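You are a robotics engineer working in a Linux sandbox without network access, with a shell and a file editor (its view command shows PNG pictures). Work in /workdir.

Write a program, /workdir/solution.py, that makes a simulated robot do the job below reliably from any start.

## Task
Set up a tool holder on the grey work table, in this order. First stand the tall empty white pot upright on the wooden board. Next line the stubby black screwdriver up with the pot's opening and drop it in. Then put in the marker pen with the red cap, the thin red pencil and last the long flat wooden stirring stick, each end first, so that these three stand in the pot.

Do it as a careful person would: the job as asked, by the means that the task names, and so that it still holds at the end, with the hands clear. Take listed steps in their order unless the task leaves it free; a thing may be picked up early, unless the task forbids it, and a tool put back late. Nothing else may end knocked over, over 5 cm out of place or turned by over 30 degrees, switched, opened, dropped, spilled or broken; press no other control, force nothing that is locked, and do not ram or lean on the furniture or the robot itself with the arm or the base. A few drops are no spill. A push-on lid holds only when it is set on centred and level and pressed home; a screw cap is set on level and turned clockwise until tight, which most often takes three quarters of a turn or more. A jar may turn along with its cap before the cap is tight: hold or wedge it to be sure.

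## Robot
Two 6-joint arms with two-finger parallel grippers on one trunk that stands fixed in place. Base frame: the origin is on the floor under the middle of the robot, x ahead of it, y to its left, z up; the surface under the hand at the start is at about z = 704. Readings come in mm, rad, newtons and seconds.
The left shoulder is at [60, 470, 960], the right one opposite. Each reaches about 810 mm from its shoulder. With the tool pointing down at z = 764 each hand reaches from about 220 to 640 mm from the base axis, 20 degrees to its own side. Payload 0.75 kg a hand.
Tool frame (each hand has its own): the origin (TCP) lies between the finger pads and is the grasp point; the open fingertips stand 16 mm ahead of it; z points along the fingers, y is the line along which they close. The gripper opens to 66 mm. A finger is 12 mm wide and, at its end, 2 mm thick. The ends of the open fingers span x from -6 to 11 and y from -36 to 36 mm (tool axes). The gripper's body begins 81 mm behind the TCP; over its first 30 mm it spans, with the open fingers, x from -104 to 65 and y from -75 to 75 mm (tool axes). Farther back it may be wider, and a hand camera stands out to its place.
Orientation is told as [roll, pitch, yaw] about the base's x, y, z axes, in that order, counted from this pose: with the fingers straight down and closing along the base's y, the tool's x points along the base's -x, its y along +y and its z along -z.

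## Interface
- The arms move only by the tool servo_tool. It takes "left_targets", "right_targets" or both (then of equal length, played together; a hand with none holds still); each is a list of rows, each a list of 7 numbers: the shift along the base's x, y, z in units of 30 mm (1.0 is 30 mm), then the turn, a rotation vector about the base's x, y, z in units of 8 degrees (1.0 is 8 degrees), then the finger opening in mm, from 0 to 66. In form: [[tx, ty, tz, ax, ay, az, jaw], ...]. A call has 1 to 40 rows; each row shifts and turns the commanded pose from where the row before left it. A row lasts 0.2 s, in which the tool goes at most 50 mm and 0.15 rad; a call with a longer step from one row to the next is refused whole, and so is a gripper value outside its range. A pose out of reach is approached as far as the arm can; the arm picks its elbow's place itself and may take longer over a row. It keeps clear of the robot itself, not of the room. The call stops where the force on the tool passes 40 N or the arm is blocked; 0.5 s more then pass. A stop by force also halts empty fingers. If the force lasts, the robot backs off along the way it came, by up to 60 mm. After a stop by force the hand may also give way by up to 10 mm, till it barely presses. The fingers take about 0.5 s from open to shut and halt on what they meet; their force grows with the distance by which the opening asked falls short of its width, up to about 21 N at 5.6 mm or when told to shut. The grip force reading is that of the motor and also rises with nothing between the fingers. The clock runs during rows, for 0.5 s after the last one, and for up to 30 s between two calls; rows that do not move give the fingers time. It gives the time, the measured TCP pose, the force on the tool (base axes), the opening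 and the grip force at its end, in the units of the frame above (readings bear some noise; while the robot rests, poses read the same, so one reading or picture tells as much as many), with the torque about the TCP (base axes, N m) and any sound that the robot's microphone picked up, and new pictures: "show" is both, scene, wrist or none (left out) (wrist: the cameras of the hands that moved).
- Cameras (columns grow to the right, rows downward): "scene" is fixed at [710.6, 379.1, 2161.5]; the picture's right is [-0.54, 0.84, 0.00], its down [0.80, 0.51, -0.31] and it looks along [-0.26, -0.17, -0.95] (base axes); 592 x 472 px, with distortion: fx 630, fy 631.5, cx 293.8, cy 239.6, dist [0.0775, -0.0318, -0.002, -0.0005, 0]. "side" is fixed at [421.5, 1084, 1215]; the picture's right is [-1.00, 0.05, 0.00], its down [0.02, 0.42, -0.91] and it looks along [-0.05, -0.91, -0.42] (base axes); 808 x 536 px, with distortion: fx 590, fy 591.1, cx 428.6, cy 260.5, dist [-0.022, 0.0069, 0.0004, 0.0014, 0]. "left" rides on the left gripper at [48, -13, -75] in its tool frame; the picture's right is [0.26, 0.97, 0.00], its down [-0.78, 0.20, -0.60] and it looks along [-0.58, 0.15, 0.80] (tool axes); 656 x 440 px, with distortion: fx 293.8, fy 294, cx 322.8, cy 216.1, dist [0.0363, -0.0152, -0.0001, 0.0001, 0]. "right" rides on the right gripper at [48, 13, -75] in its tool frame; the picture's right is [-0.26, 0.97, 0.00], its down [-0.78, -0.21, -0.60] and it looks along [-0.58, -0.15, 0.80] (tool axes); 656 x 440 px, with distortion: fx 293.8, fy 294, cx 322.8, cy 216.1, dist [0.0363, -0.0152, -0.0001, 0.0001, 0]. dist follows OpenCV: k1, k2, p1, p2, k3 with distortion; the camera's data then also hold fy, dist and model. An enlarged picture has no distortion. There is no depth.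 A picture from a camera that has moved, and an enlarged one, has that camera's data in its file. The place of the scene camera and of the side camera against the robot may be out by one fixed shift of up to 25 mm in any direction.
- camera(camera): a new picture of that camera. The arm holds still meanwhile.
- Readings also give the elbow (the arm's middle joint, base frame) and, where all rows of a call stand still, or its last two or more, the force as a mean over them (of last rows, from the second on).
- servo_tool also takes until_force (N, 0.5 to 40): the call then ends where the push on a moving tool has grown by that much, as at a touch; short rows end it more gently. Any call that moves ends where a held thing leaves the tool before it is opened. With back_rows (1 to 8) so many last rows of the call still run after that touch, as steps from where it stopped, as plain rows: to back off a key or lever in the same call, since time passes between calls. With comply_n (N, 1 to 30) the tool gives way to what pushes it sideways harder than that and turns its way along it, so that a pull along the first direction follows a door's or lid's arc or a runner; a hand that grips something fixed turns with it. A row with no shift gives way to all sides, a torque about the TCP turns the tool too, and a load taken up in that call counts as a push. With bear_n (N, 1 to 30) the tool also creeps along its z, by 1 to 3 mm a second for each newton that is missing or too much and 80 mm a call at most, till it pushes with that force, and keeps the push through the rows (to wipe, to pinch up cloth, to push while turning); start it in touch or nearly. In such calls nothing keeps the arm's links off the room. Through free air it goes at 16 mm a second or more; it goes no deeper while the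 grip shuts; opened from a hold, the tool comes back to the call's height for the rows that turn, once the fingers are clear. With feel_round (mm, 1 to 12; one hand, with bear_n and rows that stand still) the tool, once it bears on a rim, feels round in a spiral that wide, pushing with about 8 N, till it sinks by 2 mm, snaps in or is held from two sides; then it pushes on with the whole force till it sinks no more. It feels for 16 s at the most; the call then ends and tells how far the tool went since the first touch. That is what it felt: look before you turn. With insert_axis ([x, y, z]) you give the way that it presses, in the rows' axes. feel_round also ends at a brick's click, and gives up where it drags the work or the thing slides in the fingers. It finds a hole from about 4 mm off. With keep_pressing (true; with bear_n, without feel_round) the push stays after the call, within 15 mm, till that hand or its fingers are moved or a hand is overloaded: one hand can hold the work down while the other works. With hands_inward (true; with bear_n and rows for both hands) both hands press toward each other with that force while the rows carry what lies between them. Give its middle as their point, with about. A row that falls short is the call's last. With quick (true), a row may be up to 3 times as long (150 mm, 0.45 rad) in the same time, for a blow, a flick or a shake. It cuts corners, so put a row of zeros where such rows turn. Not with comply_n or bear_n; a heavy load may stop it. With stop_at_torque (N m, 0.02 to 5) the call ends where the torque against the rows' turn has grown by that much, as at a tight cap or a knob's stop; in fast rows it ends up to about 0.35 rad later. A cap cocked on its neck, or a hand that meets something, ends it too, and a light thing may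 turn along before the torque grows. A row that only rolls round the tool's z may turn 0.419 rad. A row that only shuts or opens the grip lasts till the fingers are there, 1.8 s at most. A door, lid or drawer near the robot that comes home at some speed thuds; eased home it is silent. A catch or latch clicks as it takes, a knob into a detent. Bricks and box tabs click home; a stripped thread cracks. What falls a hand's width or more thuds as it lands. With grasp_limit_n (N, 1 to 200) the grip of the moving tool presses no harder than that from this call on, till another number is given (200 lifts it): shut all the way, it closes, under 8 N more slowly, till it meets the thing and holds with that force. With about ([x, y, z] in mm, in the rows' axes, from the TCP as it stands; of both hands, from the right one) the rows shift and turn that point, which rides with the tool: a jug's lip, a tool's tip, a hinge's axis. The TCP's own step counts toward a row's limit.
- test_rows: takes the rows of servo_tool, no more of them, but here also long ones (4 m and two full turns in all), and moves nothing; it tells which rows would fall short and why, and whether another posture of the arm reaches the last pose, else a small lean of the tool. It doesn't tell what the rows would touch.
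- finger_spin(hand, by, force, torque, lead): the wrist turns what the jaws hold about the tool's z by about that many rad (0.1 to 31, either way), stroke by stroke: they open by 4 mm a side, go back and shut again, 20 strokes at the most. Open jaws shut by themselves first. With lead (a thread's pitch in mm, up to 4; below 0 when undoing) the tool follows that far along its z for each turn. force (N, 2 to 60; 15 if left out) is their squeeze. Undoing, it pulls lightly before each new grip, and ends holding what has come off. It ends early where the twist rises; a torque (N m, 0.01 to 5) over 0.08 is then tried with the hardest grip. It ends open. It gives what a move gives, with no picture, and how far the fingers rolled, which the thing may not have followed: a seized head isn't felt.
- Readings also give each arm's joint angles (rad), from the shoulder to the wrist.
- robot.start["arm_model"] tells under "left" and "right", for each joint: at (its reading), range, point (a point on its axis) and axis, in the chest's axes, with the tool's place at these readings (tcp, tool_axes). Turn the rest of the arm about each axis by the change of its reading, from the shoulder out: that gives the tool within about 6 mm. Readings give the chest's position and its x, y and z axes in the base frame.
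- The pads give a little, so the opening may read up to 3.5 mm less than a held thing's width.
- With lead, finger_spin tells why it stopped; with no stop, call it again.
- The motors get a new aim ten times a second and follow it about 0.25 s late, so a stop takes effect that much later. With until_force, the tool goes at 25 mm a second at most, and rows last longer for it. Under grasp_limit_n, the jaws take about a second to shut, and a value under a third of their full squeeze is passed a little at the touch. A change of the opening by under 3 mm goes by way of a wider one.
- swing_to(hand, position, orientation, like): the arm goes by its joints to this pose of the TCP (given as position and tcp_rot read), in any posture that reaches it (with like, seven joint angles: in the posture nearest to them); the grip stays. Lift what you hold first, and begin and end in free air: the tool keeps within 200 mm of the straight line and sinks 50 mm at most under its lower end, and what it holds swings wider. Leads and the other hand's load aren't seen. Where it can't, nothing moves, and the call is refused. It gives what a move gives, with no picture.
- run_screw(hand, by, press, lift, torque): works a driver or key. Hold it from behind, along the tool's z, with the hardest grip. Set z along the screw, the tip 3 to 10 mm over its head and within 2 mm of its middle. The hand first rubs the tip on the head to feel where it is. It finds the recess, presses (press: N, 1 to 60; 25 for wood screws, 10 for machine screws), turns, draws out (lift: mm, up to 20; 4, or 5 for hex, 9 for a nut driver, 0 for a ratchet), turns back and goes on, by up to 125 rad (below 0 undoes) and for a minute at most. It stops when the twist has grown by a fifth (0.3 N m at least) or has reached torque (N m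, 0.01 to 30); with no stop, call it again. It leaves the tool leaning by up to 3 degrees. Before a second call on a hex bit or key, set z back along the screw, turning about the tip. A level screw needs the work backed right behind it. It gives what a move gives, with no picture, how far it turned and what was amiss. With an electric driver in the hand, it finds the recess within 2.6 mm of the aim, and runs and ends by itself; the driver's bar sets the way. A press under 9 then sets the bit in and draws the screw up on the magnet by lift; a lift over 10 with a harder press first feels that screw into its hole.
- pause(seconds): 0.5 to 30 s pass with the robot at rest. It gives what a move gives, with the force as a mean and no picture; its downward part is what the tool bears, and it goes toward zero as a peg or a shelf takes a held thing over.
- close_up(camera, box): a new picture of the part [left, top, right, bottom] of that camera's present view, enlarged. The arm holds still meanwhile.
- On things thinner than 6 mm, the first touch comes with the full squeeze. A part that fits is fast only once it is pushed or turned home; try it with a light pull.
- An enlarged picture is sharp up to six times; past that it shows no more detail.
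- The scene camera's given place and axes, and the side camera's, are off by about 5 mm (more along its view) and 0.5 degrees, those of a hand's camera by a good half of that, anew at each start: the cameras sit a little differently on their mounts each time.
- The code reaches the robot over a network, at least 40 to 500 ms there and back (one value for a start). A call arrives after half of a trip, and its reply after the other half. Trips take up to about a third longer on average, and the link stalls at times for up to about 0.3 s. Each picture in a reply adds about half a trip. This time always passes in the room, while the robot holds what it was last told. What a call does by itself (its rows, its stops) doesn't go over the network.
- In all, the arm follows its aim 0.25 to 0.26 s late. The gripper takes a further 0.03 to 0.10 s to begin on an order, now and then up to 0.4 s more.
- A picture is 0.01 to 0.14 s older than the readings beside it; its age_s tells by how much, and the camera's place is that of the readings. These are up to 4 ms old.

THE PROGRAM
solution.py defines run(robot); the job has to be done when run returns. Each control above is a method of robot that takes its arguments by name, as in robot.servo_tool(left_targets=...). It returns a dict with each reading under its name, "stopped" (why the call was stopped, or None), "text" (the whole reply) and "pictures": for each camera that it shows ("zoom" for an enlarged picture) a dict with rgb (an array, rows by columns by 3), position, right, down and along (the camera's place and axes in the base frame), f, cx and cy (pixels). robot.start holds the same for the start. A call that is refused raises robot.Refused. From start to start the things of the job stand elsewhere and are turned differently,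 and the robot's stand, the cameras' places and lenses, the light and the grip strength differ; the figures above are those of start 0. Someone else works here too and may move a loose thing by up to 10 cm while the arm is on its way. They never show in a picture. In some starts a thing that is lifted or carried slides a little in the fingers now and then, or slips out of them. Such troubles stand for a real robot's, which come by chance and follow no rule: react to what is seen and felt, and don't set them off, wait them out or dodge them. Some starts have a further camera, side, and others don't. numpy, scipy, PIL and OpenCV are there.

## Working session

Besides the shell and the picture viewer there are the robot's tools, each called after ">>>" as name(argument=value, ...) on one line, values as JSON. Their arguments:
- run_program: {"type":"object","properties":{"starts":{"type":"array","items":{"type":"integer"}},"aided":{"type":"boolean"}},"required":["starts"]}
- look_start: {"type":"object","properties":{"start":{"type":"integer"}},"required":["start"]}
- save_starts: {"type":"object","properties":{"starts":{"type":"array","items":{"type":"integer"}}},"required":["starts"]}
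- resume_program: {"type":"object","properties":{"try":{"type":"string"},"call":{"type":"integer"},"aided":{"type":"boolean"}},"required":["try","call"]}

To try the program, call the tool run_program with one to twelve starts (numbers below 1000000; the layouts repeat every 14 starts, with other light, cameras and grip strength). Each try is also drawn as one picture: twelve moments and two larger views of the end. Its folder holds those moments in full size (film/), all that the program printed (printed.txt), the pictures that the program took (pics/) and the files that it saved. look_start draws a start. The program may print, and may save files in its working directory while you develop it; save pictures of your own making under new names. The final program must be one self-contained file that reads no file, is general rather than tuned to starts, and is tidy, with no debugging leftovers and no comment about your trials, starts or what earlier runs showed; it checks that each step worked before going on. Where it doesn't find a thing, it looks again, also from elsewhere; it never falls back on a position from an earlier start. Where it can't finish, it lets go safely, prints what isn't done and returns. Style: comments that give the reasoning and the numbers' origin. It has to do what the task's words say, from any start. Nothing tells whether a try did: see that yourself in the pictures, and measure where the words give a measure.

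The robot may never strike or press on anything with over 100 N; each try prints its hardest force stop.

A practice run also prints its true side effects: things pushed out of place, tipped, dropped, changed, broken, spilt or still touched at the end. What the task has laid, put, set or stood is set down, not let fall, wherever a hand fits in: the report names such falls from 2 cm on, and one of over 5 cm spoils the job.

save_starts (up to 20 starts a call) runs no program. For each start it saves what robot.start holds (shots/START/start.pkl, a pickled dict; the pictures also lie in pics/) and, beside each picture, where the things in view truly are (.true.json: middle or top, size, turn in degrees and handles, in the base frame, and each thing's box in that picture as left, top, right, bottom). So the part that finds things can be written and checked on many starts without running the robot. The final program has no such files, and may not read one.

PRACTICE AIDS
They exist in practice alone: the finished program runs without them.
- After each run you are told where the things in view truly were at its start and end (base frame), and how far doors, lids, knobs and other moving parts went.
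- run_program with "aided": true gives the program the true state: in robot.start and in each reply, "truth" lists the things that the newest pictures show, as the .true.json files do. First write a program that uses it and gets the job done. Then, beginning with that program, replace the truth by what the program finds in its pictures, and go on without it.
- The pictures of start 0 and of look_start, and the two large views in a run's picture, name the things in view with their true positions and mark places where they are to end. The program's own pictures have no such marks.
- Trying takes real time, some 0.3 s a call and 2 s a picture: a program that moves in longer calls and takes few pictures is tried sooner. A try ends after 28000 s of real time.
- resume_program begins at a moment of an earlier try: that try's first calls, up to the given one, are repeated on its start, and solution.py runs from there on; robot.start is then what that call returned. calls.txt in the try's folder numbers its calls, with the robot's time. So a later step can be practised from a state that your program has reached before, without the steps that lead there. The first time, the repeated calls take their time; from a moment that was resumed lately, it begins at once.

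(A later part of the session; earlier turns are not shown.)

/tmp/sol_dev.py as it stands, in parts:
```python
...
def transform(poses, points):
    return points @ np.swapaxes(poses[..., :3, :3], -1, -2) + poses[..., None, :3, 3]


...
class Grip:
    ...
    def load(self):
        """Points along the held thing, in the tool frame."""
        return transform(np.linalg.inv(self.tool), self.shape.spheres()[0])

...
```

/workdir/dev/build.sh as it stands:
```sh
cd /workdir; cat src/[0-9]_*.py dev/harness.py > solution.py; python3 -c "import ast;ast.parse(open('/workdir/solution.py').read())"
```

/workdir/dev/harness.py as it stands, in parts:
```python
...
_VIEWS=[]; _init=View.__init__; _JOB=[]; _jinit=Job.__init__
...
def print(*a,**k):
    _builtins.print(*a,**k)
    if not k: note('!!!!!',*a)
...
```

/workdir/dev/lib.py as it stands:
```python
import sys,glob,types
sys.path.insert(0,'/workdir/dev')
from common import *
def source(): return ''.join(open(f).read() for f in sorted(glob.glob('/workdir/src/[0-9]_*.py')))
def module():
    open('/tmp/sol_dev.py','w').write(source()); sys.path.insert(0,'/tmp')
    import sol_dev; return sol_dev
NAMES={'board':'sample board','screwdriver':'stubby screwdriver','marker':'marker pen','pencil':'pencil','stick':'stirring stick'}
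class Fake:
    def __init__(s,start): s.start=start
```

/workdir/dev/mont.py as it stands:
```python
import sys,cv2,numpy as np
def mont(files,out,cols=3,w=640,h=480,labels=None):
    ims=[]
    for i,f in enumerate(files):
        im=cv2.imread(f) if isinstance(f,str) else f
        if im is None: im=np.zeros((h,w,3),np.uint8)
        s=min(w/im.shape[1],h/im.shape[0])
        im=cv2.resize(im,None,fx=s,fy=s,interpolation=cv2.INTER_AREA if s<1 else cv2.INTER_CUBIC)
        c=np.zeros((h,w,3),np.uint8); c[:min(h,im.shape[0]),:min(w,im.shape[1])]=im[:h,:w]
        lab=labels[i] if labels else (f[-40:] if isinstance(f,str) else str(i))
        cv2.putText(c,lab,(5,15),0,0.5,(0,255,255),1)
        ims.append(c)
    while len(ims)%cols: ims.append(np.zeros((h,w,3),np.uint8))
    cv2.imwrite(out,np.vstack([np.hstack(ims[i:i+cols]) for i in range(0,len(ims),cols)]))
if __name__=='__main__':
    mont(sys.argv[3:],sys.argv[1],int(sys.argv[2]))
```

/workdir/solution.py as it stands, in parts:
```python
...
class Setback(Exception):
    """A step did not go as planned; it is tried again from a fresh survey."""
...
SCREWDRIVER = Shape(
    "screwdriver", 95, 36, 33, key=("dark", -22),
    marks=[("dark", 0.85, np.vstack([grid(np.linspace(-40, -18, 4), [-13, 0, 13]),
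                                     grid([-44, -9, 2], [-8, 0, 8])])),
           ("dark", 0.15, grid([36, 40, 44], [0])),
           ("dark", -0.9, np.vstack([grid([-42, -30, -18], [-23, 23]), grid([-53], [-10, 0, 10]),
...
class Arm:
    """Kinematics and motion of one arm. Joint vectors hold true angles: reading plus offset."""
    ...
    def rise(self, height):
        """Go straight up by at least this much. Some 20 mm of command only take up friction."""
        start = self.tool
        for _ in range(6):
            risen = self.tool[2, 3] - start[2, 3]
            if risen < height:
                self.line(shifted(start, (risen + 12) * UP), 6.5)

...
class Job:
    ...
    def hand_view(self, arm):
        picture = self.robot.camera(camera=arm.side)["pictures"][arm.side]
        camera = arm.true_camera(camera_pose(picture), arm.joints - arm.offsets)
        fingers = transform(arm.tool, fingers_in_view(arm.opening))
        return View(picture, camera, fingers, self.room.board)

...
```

View /tmp/end048.png

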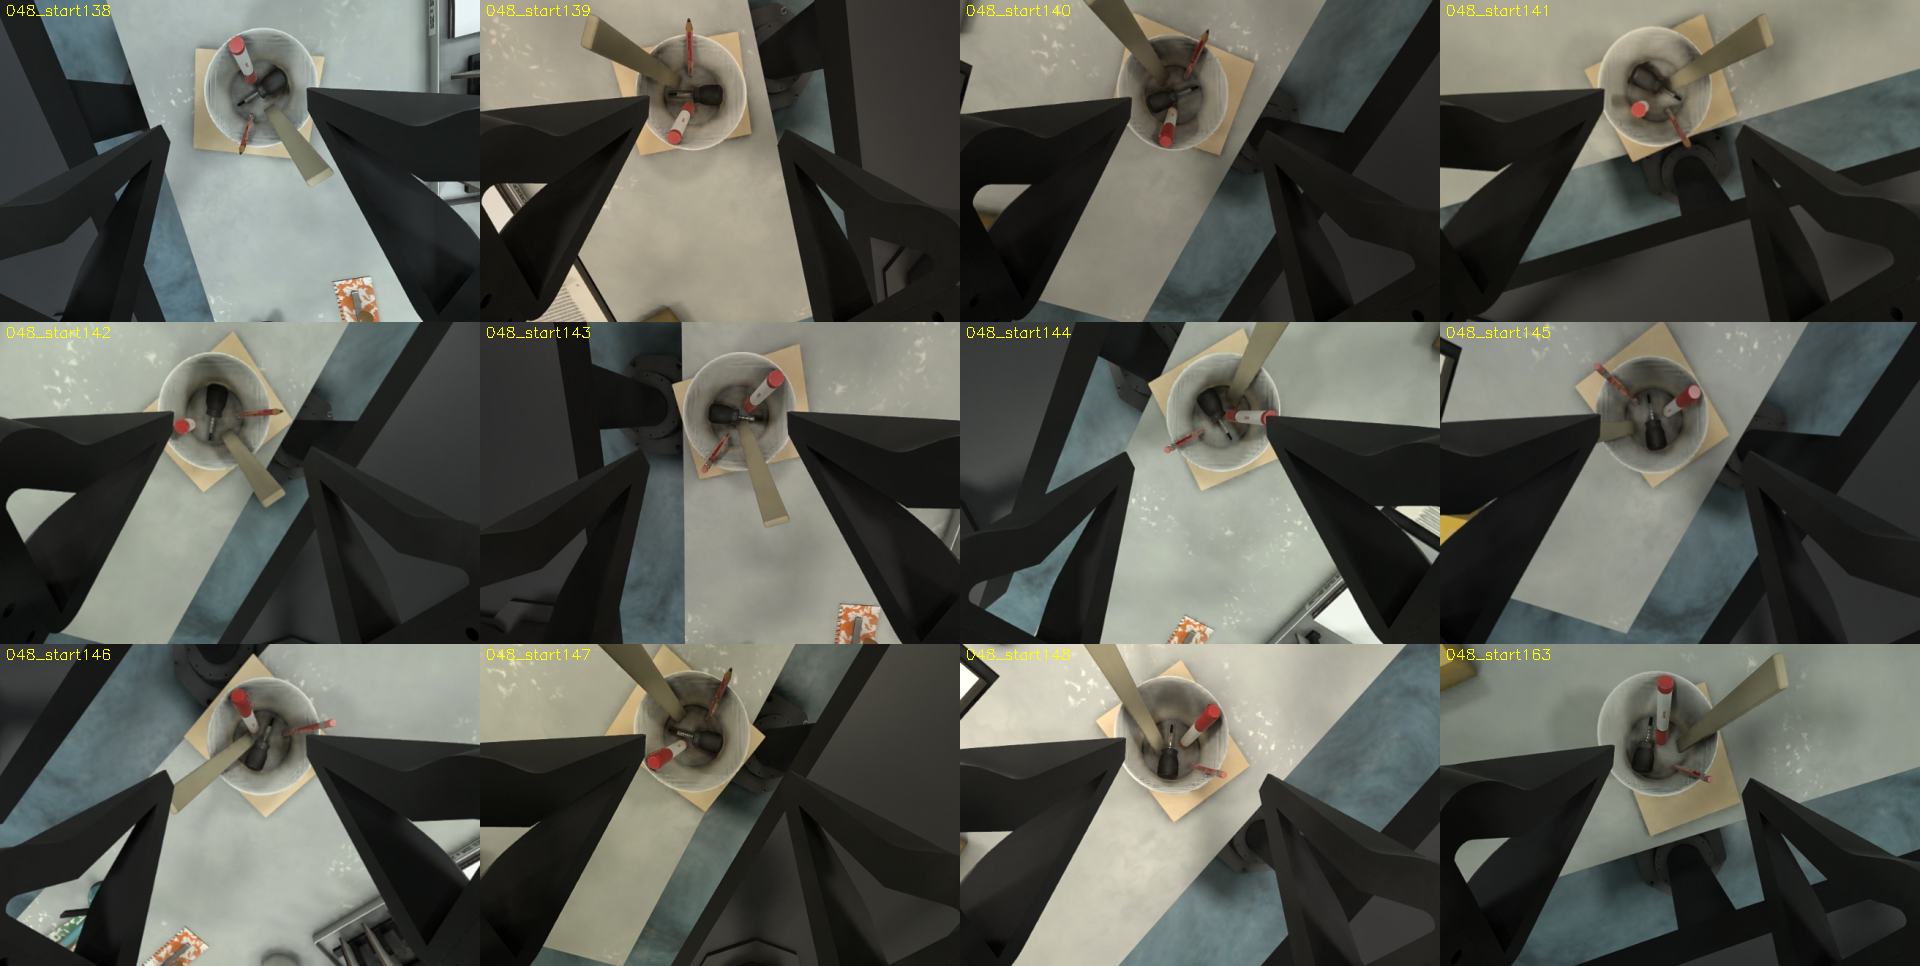

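```bash
cd /workdir/runs; python3 ../dev/mont.py /tmp/m.png 4 048_start163/pics/{171_right,188_scene,233_scene,240_right,262_zoom,292_scene,296_left,338_zoom}.png 048_start144/pics/{175_right,183_right,200_scene,204_right}.png 048_start138/pics/{066_scene,095_zoom,119_right,179_scene}.png; python3 -c "
import cv2; im=cv2.imread('/tmp/m.png'); cv2.imwrite('/tmp/m.png',cv2.resize(im,None,fx=.75,fy=.75,interpolation=cv2.INTER_AREA))"; sed -n 140,175p 048_start144/calls.txt | tr '\n' ';'; echo; sed -n 215,260p 048_start163/calls.txt | tr '\n' ';'
```

```text
140 169.1 s swing_to;141 170.1 s swing_to;142 170.3 s camera;143 172.2 s swing_to;144 173.7 s swing_to;145 175.1 s swing_to;146 175.2 s camera;147 178.7 s swing_to;148 180.0 s swing_to;149 181.3 s swing_to;150 181.5 s camera;151 183.3 s swing_to;152 184.9 s swing_to;153 186.5 s swing_to;154 188.1 s swing_to;155 189.4 s swing_to;156 190.2 s servo_tool;157 190.4 s camera;158 191.8 s servo_tool;159 192.7 s servo_tool;160 193.7 s servo_tool;161 194.8 s servo_tool;162 195.6 s servo_tool;163 196.5 s servo_tool;164 197.3 s servo_tool;165 198.2 s servo_tool;166 199.1 s servo_tool;167 200.7 s servo_tool;168 203.0 s servo_tool;169 204.2 s servo_tool;170 206.2 s swing_to;171 208.1 s swing_to;172 208.2 s camera;173 211.7 s swing_to;174 213.3 s swing_to;175 214.6 s swing_to;
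215 246.5 s servo_tool;216 247.2 s servo_tool;217 248.0 s servo_tool;218 248.8 s servo_tool;219 249.5 s servo_tool;220 250.3 s servo_tool;221 251.5 s servo_tool;222 253.5 s servo_tool;223 254.7 s servo_tool;224 255.7 s swing_to;225 257.5 s swing_to;226 259.2 s swing_to;227 260.1 s swing_to;228 260.8 s servo_tool;229 261.6 s servo_tool;230 261.6 s close_up;231 262.9 s servo_tool;232 263.7 s servo_tool;233 264.5 s servo_tool;234 267.9 s servo_tool;235 269.2 s servo_tool;236 270.6 s servo_tool;237 271.8 s servo_tool;238 272.5 s servo_tool;239 275.6 s servo_tool;240 277.0 s servo_tool;241 278.0 s swing_to;242 279.7 s swing_to;243 281.5 s swing_to;244 282.5 s swing_to;245 283.6 s servo_tool;246 284.4 s servo_tool;247 285.3 s servo_tool;248 286.3 s servo_tool;249 287.1 s servo_tool;250 287.8 s servo_tool;251 288.8 s servo_tool;252 290.1 s servo_tool;253 292.3 s servo_tool;254 293.5 s servo_tool;255 294.6 s swing_to;256 295.8 s swing_to;257 297.1 s swing_to;258 297.1 s camera;259 300.3 s swing_to;260 301.7 s swing_to;
```

View /tmp/m.png

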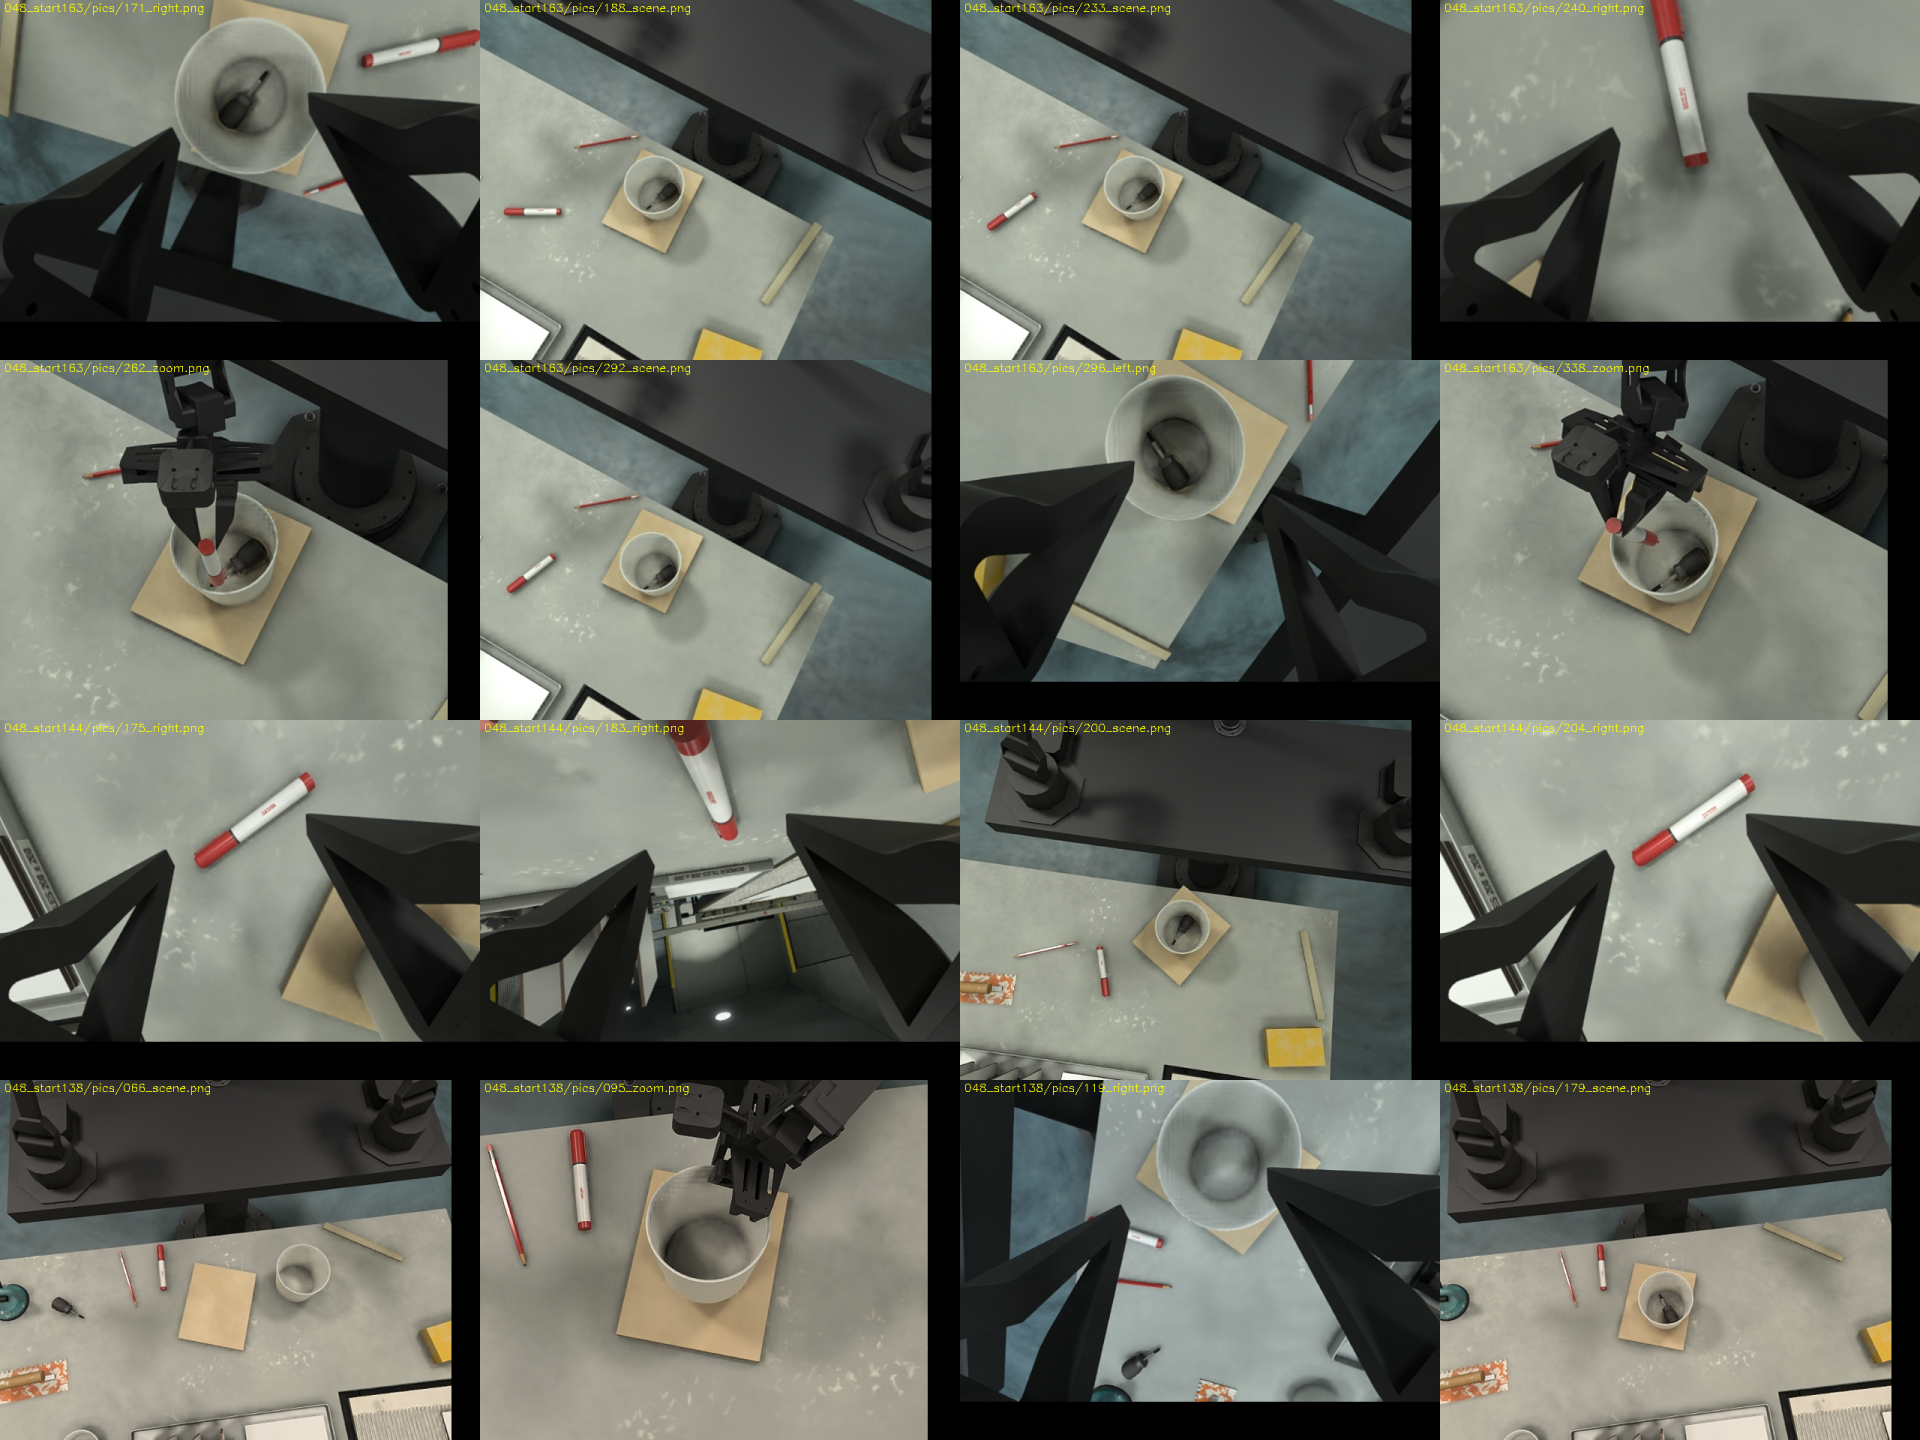

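```bash
cd /workdir; sh dev/build.sh; cat > dev/exp5.py <<'E'

_H=[]; _rng=np.random.default_rng(); _cnt={}
def _shot(job,tag):
    g=job.grip; job.hand_view(g.arm); v=_VIEWS[-1]
    v.update(tag=tag,name=g.shape.name,tool=g.arm.tool,grip=g.tool,end=g.end,side=g.arm.side,opening=g.arm.opening)
_sj=Arm.set_jaw
def _set_jaw(a,jaw,step=np.inf):
    import sys; who=sys._getframe(1).f_code.co_name; _sj(a,jaw,step); job=_JOB[-1]
    if who=='pick_up' and jaw==0 and a.opening>1:
        _shot(job,'pinch'); n=job.grip.shape.name
        f=sys._getframe(1); names=[]
        while f: names.append(f.f_code.co_name); f=f.f_back
        job.loose=False
        if 'choose_grip' not in names and not _cnt.get(n):
            _cnt[n]=1; job.loose=True; rows={a.side+'_targets':[[0.]*7]*3}
            try:
                a.reading=a.robot.servo_tool(grasp_limit_n=1,**rows)
                a.rise((job.grip.shape.length/2+job.grip.shape.grip)*_rng.uniform(.12,.3))
            finally: a.reading=a.robot.servo_tool(grasp_limit_n=200,**rows)
Arm.set_jaw=_set_jaw
_rp=Job.recheck_pot
def _recheck(job):
    _shot(job,'hover'); _rp(job)
    if job.loose: job.lifted.pop(); raise Setback('practice hold')
Job.recheck_pot=_recheck
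_pi=Job.put_in
Job.put_in=lambda s,shape: _pi(s,shape) if shape is not SCREWDRIVER else None
E
cat dev/exp5.py >> solution.py; python3 -c "import ast;ast.parse(open('/workdir/solution.py').read())"
```

```text
(no output)
```

>>> run_program(starts=[116,124,163,127,142,143,148,133,140,117,122,146], aided=true)

```text
start 116: the program ran to its end; ended at 582 s after 461 calls; force stops 0; side effects: none; picture: runs/049_start116/film.png
truly, at the start (base frame, mm): mixing pot middle [333.0, 179.0, 769.0], turned -178.0 degrees; sample board middle [381.0, -52.0, 710.0], turned 147.0 degrees; stubby screwdriver middle [312.0, -480.0, 720.0], turned -143.0 degrees; marker pen middle [509.0, -245.0, 713.0], turned 21.0 degrees; pencil middle [476.0, -419.0, 708.0], turned -69.0 degrees; stirring stick middle [439.0, 316.0, 708.0], turned -164.0 degrees
truly, at the end (base frame, mm): mixing pot middle [383.0, -50.0, 781.0], turned -176.0 degrees; sample board middle [381.0, -52.0, 710.0], turned 147.0 degrees; stubby screwdriver middle [312.0, -480.0, 720.0], turned -143.0 degrees; marker pen middle [372.0, -13.0, 787.0], turned -72.0 degrees; pencil middle [425.0, -76.0, 804.0], turned 155.0 degrees; stirring stick middle [359.0, -103.0, 838.0], turned -112.0 degrees
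Setback while putting in the marker: practice hold
Setback while putting in the marker: stopped in row 7 (right hand): the held thing left the tool; the commanded pose is now the measured one
Setback while putting in the pencil: practice hold
Setback while putting in the stick: practice hold

start 124: the program ran to its end; ended at 578 s after 397 calls; force stops 0; side effects: none; picture: runs/049_start124/film.png
truly, at the start (base frame, mm): mixing pot middle [424.0, 144.0, 769.0], turned -7.0 degrees; sample board middle [462.0, -81.0, 710.0], turned -18.0 degrees; stubby screwdriver middle [424.0, -487.0, 720.0], turned 55.0 degrees; marker pen middle [332.0, -227.0, 713.0], turned -180.0 degrees; pencil middle [351.0, -327.0, 708.0], turned 13.0 degrees; stirring stick middle [325.0, 360.0, 708.0], turned 57.0 degrees
truly, at the end (base frame, mm): mixing pot middle [462.0, -75.0, 781.0], turned 23.0 degrees; sample board middle [462.0, -81.0, 710.0], turned -18.0 degrees; stubby screwdriver middle [424.0, -487.0, 720.0], turned 55.0 degrees; marker pen middle [499.0, -63.0, 787.0], turned -163.0 degrees; pencil middle [426.0, -113.0, 805.0], turned -121.0 degrees; stirring stick middle [407.0, -59.0, 838.0], turned 164.0 degrees; lifter lever middle [358.0, -650.0, 766.0], turned to 48.0 degrees (shut 48.0, open 0.0); suction lifter middle [380.0, -650.0, 760.0], turned -90.0 degrees
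truly, parts that move: lifter lever turns from 48 (shut) to 0 (open) degrees: 48 at the start, 48 to 48 on the way, 48 at the end
Setback while putting in the marker: practice hold
Setback while putting in the pencil: practice hold
Setback while putting in the stick: practice hold

start 163: the program ran to its end; ended at 461 s after 415 calls; force stops 0; side effects: none; picture: runs/049_start163/film.png
truly, at the start (base frame, mm): mixing pot middle [460.0, 213.0, 769.0], turned -131.0 degrees; sample board middle [442.0, -13.0, 710.0], turned 4.0 degrees; stubby screwdriver middle [335.0, -377.0, 720.0], turned -41.0 degrees; marker pen middle [554.0, -194.0, 713.0], turned -62.0 degrees; pencil middle [365.0, -202.0, 708.0], turned -49.0 degrees; stirring stick middle [411.0, 364.0, 708.0], turned -8.0 degrees
truly, at the end (base frame, mm): mixing pot middle [442.0, -11.0, 781.0], turned -125.0 degrees; sample board middle [442.0, -13.0, 710.0], turned 4.0 degrees; stubby screwdriver middle [335.0, -377.0, 720.0], turned -41.0 degrees; marker pen middle [467.0, 6.0, 785.0], turned 28.0 degrees; pencil middle [413.0, -55.0, 804.0], turned 34.0 degrees; stirring stick middle [388.0, 2.0, 840.0], turned -29.0 degrees
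Setback while putting in the marker: practice hold
Setback while putting in the pencil: practice hold
Setback while putting in the stick: stopped in row 1 (left hand): the held thing left the tool; the commanded pose is now the measured one

start 127: the program ran to its end; ended at 673 s after 518 calls; force stops 0; side effects: none; picture: runs/049_start127/film.png
truly, at the start (base frame, mm): mixing pot middle [471.0, 279.0, 769.0], turned -174.0 degrees; sample board middle [389.0, 36.0, 710.0], turned 98.0 degrees; stubby screwdriver middle [377.0, -335.0, 720.0], turned 61.0 degrees; marker pen middle [430.0, -120.0, 713.0], turned 0.0 degrees; pencil middle [512.0, -280.0, 708.0], turned -144.0 degrees; stirring stick middle [519.0, 475.0, 708.0], turned 123.0 degrees
truly, at the end (base frame, mm): mixing pot middle [395.0, 43.0, 781.0], turned -171.0 degrees; sample board middle [389.0, 36.0, 710.0], turned 98.0 degrees; stubby screwdriver middle [377.0, -335.0, 720.0], turned 61.0 degrees; marker pen middle [412.0, 74.0, 787.0], turned -130.0 degrees; pencil middle [392.0, -6.0, 804.0], turned -92.0 degrees; stirring stick middle [337.0, 44.0, 838.0], turned 176.0 degrees; lifter lever middle [408.0, -700.0, 766.0], turned to 48.0 degrees (shut 48.0, open 0.0); suction lifter middle [430.0, -700.0, 760.0], turned -90.0 degrees
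truly, parts that move: lifter lever turns from 48 (shut) to 0 (open) degrees: 48 at the start, 48 to 48 on the way, 48 at the end
Setback while putting in the marker: practice hold
Setback while putting in the pencil: practice hold
Setback while putting in the pencil: stopped (right hand): the held thing left the tool; the commanded pose is now the measured one
Setback while putting in the stick: practice hold

start 142: the program ran to its end; ended at 499 s after 459 calls; force stops 0; side effects: none; picture: runs/049_start142/film.png
truly, at the start (base frame, mm): mixing pot middle [365.0, 486.0, 769.0], turned 38.0 degrees; sample board middle [381.0, 100.0, 710.0], turned 66.0 degrees; stubby screwdriver middle [510.0, -226.0, 720.0], turned -4.0 degrees; marker pen middle [402.0, -93.0, 713.0], turned -14.0 degrees; pencil middle [307.0, -186.0, 708.0], turned 24.0 degrees; stirring stick middle [393.0, 610.0, 708.0], turned 2.0 degrees; tiling sponge middle [630.0, 575.0, 727.0]
truly, at the end (base frame, mm): mixing pot middle [381.0, 107.0, 781.0], turned 37.0 degrees; sample board middle [381.0, 100.0, 710.0], turned 66.0 degrees; stubby screwdriver middle [510.0, -226.0, 720.0], turned -4.0 degrees; marker pen middle [399.0, 144.0, 787.0], turned -118.0 degrees; pencil middle [379.0, 54.0, 805.0], turned -96.0 degrees; stirring stick middle [332.0, 77.0, 838.0], turned -151.0 degrees; lifter lever middle [358.0, -600.0, 766.0], turned to 48.0 degrees (shut 48.0, open 0.0); suction lifter middle [380.0, -600.0, 760.0], turned -90.0 degrees
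truly, parts that move: lifter lever turns from 48 (shut) to 0 (open) degrees: 48 at the start, 48 to 48 on the way, 48 at the end
Setback while putting in the marker: practice hold
Setback while putting in the pencil: practice hold
Setback while putting in the stick: practice hold

start 143: the program ran to its end; ended at 594 s after 420 calls; force stops 0; side effects: none; picture: runs/049_start143/film.png
truly, at the start (base frame, mm): mixing pot middle [403.0, 213.0, 769.0], turned -82.0 degrees; sample board middle [415.0, -41.0, 710.0], turned 16.0 degrees; stubby screwdriver middle [451.0, -349.0, 720.0], turned -22.0 degrees; marker pen middle [585.0, -186.0, 713.0], turned 77.0 degrees; pencil middle [427.0, -245.0, 708.0], turned 144.0 degrees; stirring stick middle [438.0, 470.0, 708.0], turned -101.0 degrees
truly, at the end (base frame, mm): mixing pot middle [422.0, -38.0, 781.0], turned -76.0 degrees; sample board middle [415.0, -41.0, 710.0], turned 16.0 degrees; stubby screwdriver middle [451.0, -349.0, 720.0], turned -22.0 degrees; marker pen middle [454.0, -17.0, 787.0], turned -155.0 degrees; pencil middle [385.0, -73.0, 805.0], turned 45.0 degrees; stirring stick middle [375.0, -5.0, 837.0], turned -38.0 degrees; lifter lever middle [408.0, -650.0, 766.0], turned to 48.0 degrees (shut 48.0, open 0.0); suction lifter middle [430.0, -650.0, 760.0], turned -90.0 degrees
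truly, parts that move: lifter lever turns from 48 (shut) to 0 (open) degrees: 48 at the start, 48 to 48 on the way, 48 at the end
Setback while putting in the marker: practice hold
Setback while putting in the pencil: practice hold
Setback while putting in the stick: practice hold

start 148: the program ran to its end; ended at 815 s after 516 calls; force stops 0; side effects: none; picture: runs/049_start148/film.png
truly, at the start (base frame, mm): mixing pot middle [427.0, 238.0, 769.0], turned 2.0 degrees; sample board middle [550.0, 37.0, 710.0], turned -12.0 degrees; stubby screwdriver middle [390.0, -435.0, 720.0], turned 63.0 degrees; marker pen middle [458.0, -258.0, 713.0], turned 177.0 degrees; pencil middle [463.0, -198.0, 708.0], turned 5.0 degrees; stirring stick middle [550.0, 337.0, 708.0], turned -1.0 degrees
truly, at the end (base frame, mm): mixing pot middle [542.0, 36.0, 781.0], turned -6.0 degrees; sample board middle [550.0, 37.0, 710.0], turned -12.0 degrees; stubby screwdriver middle [390.0, -435.0, 720.0], turned 63.0 degrees; marker pen middle [560.0, 7.0, 785.0], turned 121.0 degrees; pencil middle [490.0, 36.0, 805.0], turned -2.0 degrees; stirring stick middle [546.0, 93.0, 839.0], turned -91.0 degrees; lifter lever middle [459.0, -700.0, 766.0], turned to 48.0 degrees (shut 48.0, open 0.0); suction lifter middle [480.0, -700.0, 760.0], turned -90.0 degrees
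truly, parts that move: lifter lever turns from 48 (shut) to 0 (open) degrees: 48 at the start, 48 to 48 on the way, 48 at the end
Setback while putting in the marker: stopped (right hand): the held thing left the tool; the commanded pose is now the measured one
Setback while putting in the pencil: practice hold
Setback while putting in the pencil: stopped (right hand): the held thing left the tool; the commanded pose is now the measured one
Setback while putting in the stick: practice hold

start 133: the program ran to its end; ended at 637 s after 522 calls; force stops 0; side effects: none; picture: runs/049_start133/film.png
truly, at the start (base frame, mm): mixing pot middle [418.0, 339.0, 769.0], turned 97.0 degrees; sample board middle [345.0, 134.0, 710.0], turned 170.0 degrees; stubby screwdriver middle [305.0, -129.0, 720.0], turned -103.0 degrees; marker pen middle [389.0, -24.0, 713.0], turned 171.0 degrees; pencil middle [474.0, -193.0, 708.0], turned -103.0 degrees; stirring stick middle [359.0, 495.0, 708.0], turned -11.0 degrees
truly, at the end (base frame, mm): mixing pot middle [341.0, 128.0, 781.0], turned 100.0 degrees; sample board middle [345.0, 134.0, 710.0], turned 170.0 degrees; stubby screwdriver middle [305.0, -129.0, 720.0], turned -103.0 degrees; marker pen middle [351.0, 163.0, 786.0], turned -102.0 degrees; pencil middle [305.0, 90.0, 805.0], turned -143.0 degrees; stirring stick middle [353.0, 74.0, 839.0], turned -87.0 degrees; lifter lever middle [358.0, -600.0, 766.0], turned to 48.0 degrees (shut 48.0, open 0.0); suction lifter middle [380.0, -600.0, 760.0], turned -90.0 degrees
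truly, parts that move: lifter lever turns from 48 (shut) to 0 (open) degrees: 48 at the start, 48 to 48 on the way, 48 at the end
Setback while putting in the marker: stopped in row 3 (right hand): the held thing left the tool; the commanded pose is now the measured one
Setback while putting in the marker: practice hold
Setback while putting in the pencil: practice hold
Setback while putting in the stick: practice hold
Setback while putting in the stick: the fingers missed the stick

start 140: the program ran to its end; ended at 488 s after 431 calls; force stops 0; side effects: none; picture: runs/049_start140/film.png
truly, at the start (base frame, mm): mixing pot middle [526.0, 339.0, 769.0], turned 16.0 degrees; sample board middle [458.0, 29.0, 710.0], turned -172.0 degrees; stubby screwdriver middle [353.0, -187.0, 720.0], turned -175.0 degrees; marker pen middle [364.0, -133.0, 713.0], turned 176.0 degrees; pencil middle [505.0, -195.0, 708.0], turned -170.0 degrees; stirring stick middle [466.0, 543.0, 708.0], turned -21.0 degrees
truly, at the end (base frame, mm): mixing pot middle [460.0, 37.0, 781.0], turned 22.0 degrees; sample board middle [458.0, 29.0, 710.0], turned -172.0 degrees; stubby screwdriver middle [353.0, -187.0, 720.0], turned -175.0 degrees; marker pen middle [488.0, 53.0, 786.0], turned 25.0 degrees; pencil middle [459.0, -12.0, 804.0], turned -89.0 degrees; stirring stick middle [406.0, 20.0, 838.0], turned -164.0 degrees; lifter lever middle [409.0, -700.0, 766.0], turned to 48.0 degrees (shut 48.0, open 0.0); suction lifter middle [430.0, -700.0, 760.0], turned -90.0 degrees
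truly, parts that move: lifter lever turns from 48 (shut) to 0 (open) degrees: 48 at the start, 48 to 48 on the way, 48 at the end
Setback while putting in the marker: practice hold
Setback while putting in the pencil: practice hold
Setback while putting in the stick: practice hold

start 117: the program ran to its end; ended at 794 s after 531 calls; force stops 0; side effects: none; picture: runs/049_start117/film.png
truly, at the start (base frame, mm): mixing pot middle [431.0, 372.0, 769.0], turned 57.0 degrees; sample board middle [465.0, 92.0, 710.0], turned -28.0 degrees; stubby screwdriver middle [465.0, -342.0, 720.0], turned -4.0 degrees; marker pen middle [380.0, -97.0, 713.0], turned 156.0 degrees; pencil middle [446.0, -285.0, 708.0], turned 175.0 degrees; stirring stick middle [397.0, 521.0, 708.0], turned 6.0 degrees
truly, at the end (base frame, mm): mixing pot middle [463.0, 81.0, 781.0], turned 48.0 degrees; sample board middle [465.0, 92.0, 710.0], turned -28.0 degrees; stubby screwdriver middle [465.0, -342.0, 720.0], turned -4.0 degrees; marker pen middle [495.0, 74.0, 785.0], turned -13.0 degrees; pencil middle [467.0, 68.0, 786.0], turned -19.0 degrees; stirring stick middle [449.0, 135.0, 839.0], turned 91.0 degrees; lifter lever middle [408.0, -700.0, 766.0], turned to 48.0 degrees (shut 48.0, open 0.0); suction lifter middle [430.0, -700.0, 760.0], turned -90.0 degrees
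truly, parts that move: lifter lever turns from 48 (shut) to 0 (open) degrees: 48 at the start, 48 to 48 on the way, 48 at the end
Setback while putting in the marker: practice hold
Setback while putting in the marker: the marker is not where it was
Setback while putting in the pencil: practice hold
Setback while putting in the stick: practice hold
Setback while putting in the stick: stopped (left hand): the held thing left the tool; the commanded pose is now the measured one

start 122: the program ran to its end; ended at 609 s after 486 calls; force stops 0; side effects: none; picture: runs/049_start122/film.png
truly, at the start (base frame, mm): mixing pot middle [378.0, 102.0, 769.0], turned 111.0 degrees; sample board middle [388.0, -146.0, 710.0], turned -76.0 degrees; stubby screwdriver middle [491.0, -536.0, 720.0], turned 80.0 degrees; marker pen middle [418.0, -383.0, 713.0], turned 1.0 degrees; pencil middle [384.0, -516.0, 708.0], turned -43.0 degrees; stirring stick middle [473.0, 360.0, 708.0], turned 116.0 degrees
truly, at the end (base frame, mm): mixing pot middle [388.0, -152.0, 781.0], turned 106.0 degrees; sample board middle [388.0, -146.0, 710.0], turned -76.0 degrees; stubby screwdriver middle [491.0, -536.0, 720.0], turned 80.0 degrees; marker pen middle [361.0, -137.0, 786.0], turned 151.0 degrees; pencil middle [436.0, -173.0, 804.0], turned 165.0 degrees; stirring stick middle [413.0, -100.0, 839.0], turned -105.0 degrees; lifter lever middle [359.0, -650.0, 766.0], turned to 48.0 degrees (shut 48.0, open 0.0); suction lifter middle [380.0, -650.0, 760.0], turned -90.0 degrees
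truly, parts that move: lifter lever turns from 48 (shut) to 0 (open) degrees: 48 at the start, 48 to 48 on the way, 48 at the end
Setback while putting in the marker: practice hold
Setback while putting in the pencil: the fingers missed the pencil
Setback while putting in the pencil: practice hold
Setback while putting in the stick: practice hold

start 146: the program ran to its end; ended at 716 s after 479 calls; force stops 0; side effects: none; picture: runs/049_start146/film.png
truly, at the start (base frame, mm): mixing pot middle [486.0, 91.0, 769.0], turned 78.0 degrees; sample board middle [407.0, -137.0, 710.0], turned 2.0 degrees; stubby screwdriver middle [476.0, -505.0, 720.0], turned -134.0 degrees; marker pen middle [555.0, -293.0, 713.0], turned 162.0 degrees; pencil middle [361.0, -325.0, 708.0], turned -144.0 degrees; stirring stick middle [482.0, 283.0, 708.0], turned 10.0 degrees
truly, at the end (base frame, mm): mixing pot middle [408.0, -132.0, 781.0], turned 83.0 degrees; sample board middle [407.0, -137.0, 710.0], turned 2.0 degrees; stubby screwdriver middle [476.0, -505.0, 720.0], turned -134.0 degrees; marker pen middle [380.0, -116.0, 786.0], turned 151.0 degrees; pencil middle [445.0, -169.0, 805.0], turned -44.0 degrees; stirring stick middle [433.0, -82.0, 839.0], turned -104.0 degrees; lifter lever middle [408.0, -650.0, 766.0], turned to 48.0 degrees (shut 48.0, open 0.0); suction lifter middle [430.0, -650.0, 760.0], turned -90.0 degrees
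truly, parts that move: lifter lever turns from 48 (shut) to 0 (open) degrees: 48 at the start, 48 to 48 on the way, 48 at the end
Setback while putting in the marker: practice hold
Setback while putting in the pencil: practice hold
Setback while putting in the stick: practice hold
```

```bash
cd /workdir; cp bak/final_047.py solution.py; ls -d runs/049*; grep -h -c HELD runs/049*/notes.txt
```

```text
runs/049_start116
runs/049_start117
runs/049_start122
runs/049_start124
runs/049_start127
runs/049_start133
runs/049_start140
runs/049_start142
runs/049_start143
runs/049_start146
runs/049_start148
runs/049_start163
19
20
18
18
19
20
18
18
18
19
18
16
```

```bash
cd /workdir; cat > dev/thand.py <<'E'
import sys; sys.path.insert(0,'/workdir/dev')
from lib import *; import pickle,glob,re
S=module(); by={s.name:s for s in S.TOOLS}
def cases():
  if os.path.exists('/tmp/hand.pkl'): return pickle.load(open('/tmp/hand.pkl','rb'))
  out=[]
  for f in sorted(glob.glob('runs/049_*/log.pkl')):
    log,V=pickle.load(open(f,'rb'))
    for i,v in enumerate(V):
        if v.get('tag')=='pinch': p=v
        if v.get('tag')=='hover':
            m=[]
            for w,src in ((p,[p]),(v,[v,V[i+1]])):
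                t=[t for s in src for t in s['truth'] or [] if v['name'] in t['name']]
                m.append(S.transform(np.linalg.inv(w['tool']),np.array([t[0]['centre']]))[0]-[0,0,10] if t else np.full(3,np.nan))
            a=np.degrees(np.arctan2(m[1][2],abs(m[1][0]))-np.arctan2(m[0][2],abs(m[0][0])))
            out.append(dict(run=f[14:-8],name=v['name'],a=p,b=v,scene=V[i+1],angle=a,slide=np.linalg.norm(m[1])-np.linalg.norm(m[0])))
  pickle.dump(out,open('/tmp/hand.pkl','wb')); return out
def img(v): return cv2.imdecode(v['picture']['rgb'],1)
if __name__=='__main__':
  for n in('marker','pencil','stick'):
    C=[c for c in cases() if c['name']==n]; print(n,[(c['run'],round(c['angle']),round(c['slide']),round(np.degrees(np.arcsin(c['a']['grip'][2,0])))) for c in C])
  ims=[];labs=[]
  for n in('marker','pencil','stick'):
    C=sorted([c for c in cases() if c['name']==n],key=lambda c:c['angle']); F=[c for c in C if c['a']['grip'][2,0]<0]
    for c in [C[3],C[8],C[-3],C[-1]]+(F+C)[:1]+(C+F)[-1:]:
        ims+=[img(c['a']),img(c['b'])]; labs+=[c['run'],'%.0f deg'%c['angle']]
  mont(ims,'/tmp/hand.png',6,328,220,labs)
E
python3 dev/thand.py
```

```text
marker [('116', -24, 5, -45), ('116', -6, -4, -38), ('117', -5, 1, -38), ('117', -3, 1, 38), ('122', 6, -2, 31), ('122', 5, -3, 31), ('124', 11, 9, 38), ('124', 8, 8, 38), ('127', 2, 0, 38), ('127', 2, 2, 38), ('133', 3, 0, -31), ('133', 3, 0, -31), ('140', 0, 0, -31), ('140', 0, -1, -31), ('142', -7, 10, 31), ('142', -4, 11, 38), ('143', 0, -7, 38), ('143', 7, -6, 38), ('146', -6, -4, 38), ('146', -7, -3, 38), ('148', -6, 7, -31), ('163', 2, 0, 30), ('163', 6, -2, 31)]
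pencil [('116', 12, -5, 30), ('116', 11, -8, 30), ('117', 1, 2, 30), ('117', 2, 2, 30), ('122', 1, 5, -30), ('122', 0, 6, -30), ('124', -6, 10, 30), ('124', -6, 9, 30), ('127', 1, -1, 29), ('127', -2, 0, 38), ('133', 2, 2, 30), ('133', 2, 2, 30), ('140', 2, -1, 13), ('140', 2, 1, 13), ('142', -1, -7, 30), ('142', -2, -6, 30), ('143', 2, -2, 30), ('143', 2, -1, 30), ('146', 16, -2, -30), ('146', 3, -5, -30), ('148', 2, 2, 38), ('148', 3, 1, 38), ('163', 2, 1, 30), ('163', 3, 2, 30)]
stick [('116', 8, -6, 30), ('116', 4, -6, 30), ('117', 1, 4, 22), ('117', -1, 3, 22), ('122', -3, -2, 22), ('122', -1, -7, 22), ('124', 3, 6, 22), ('124', 3, 6, 22), ('127', -5, 3, 22), ('127', -3, 1, 22), ('133', 0, 4, 22), ('133', -2, 7, 13), ('140', 1, -4, 30), ('140', -1, 7, 13), ('142', -7, 7, 13), ('142', -8, 10, 13), ('143', -2, 6, 22), ('143', -1, 6, 22), ('146', -1, -2, 22), ('146', 0, -2, 22), ('148', -5, 6, 13), ('148', -5, 5, 13), ('163', 1, 4, -38)]
```

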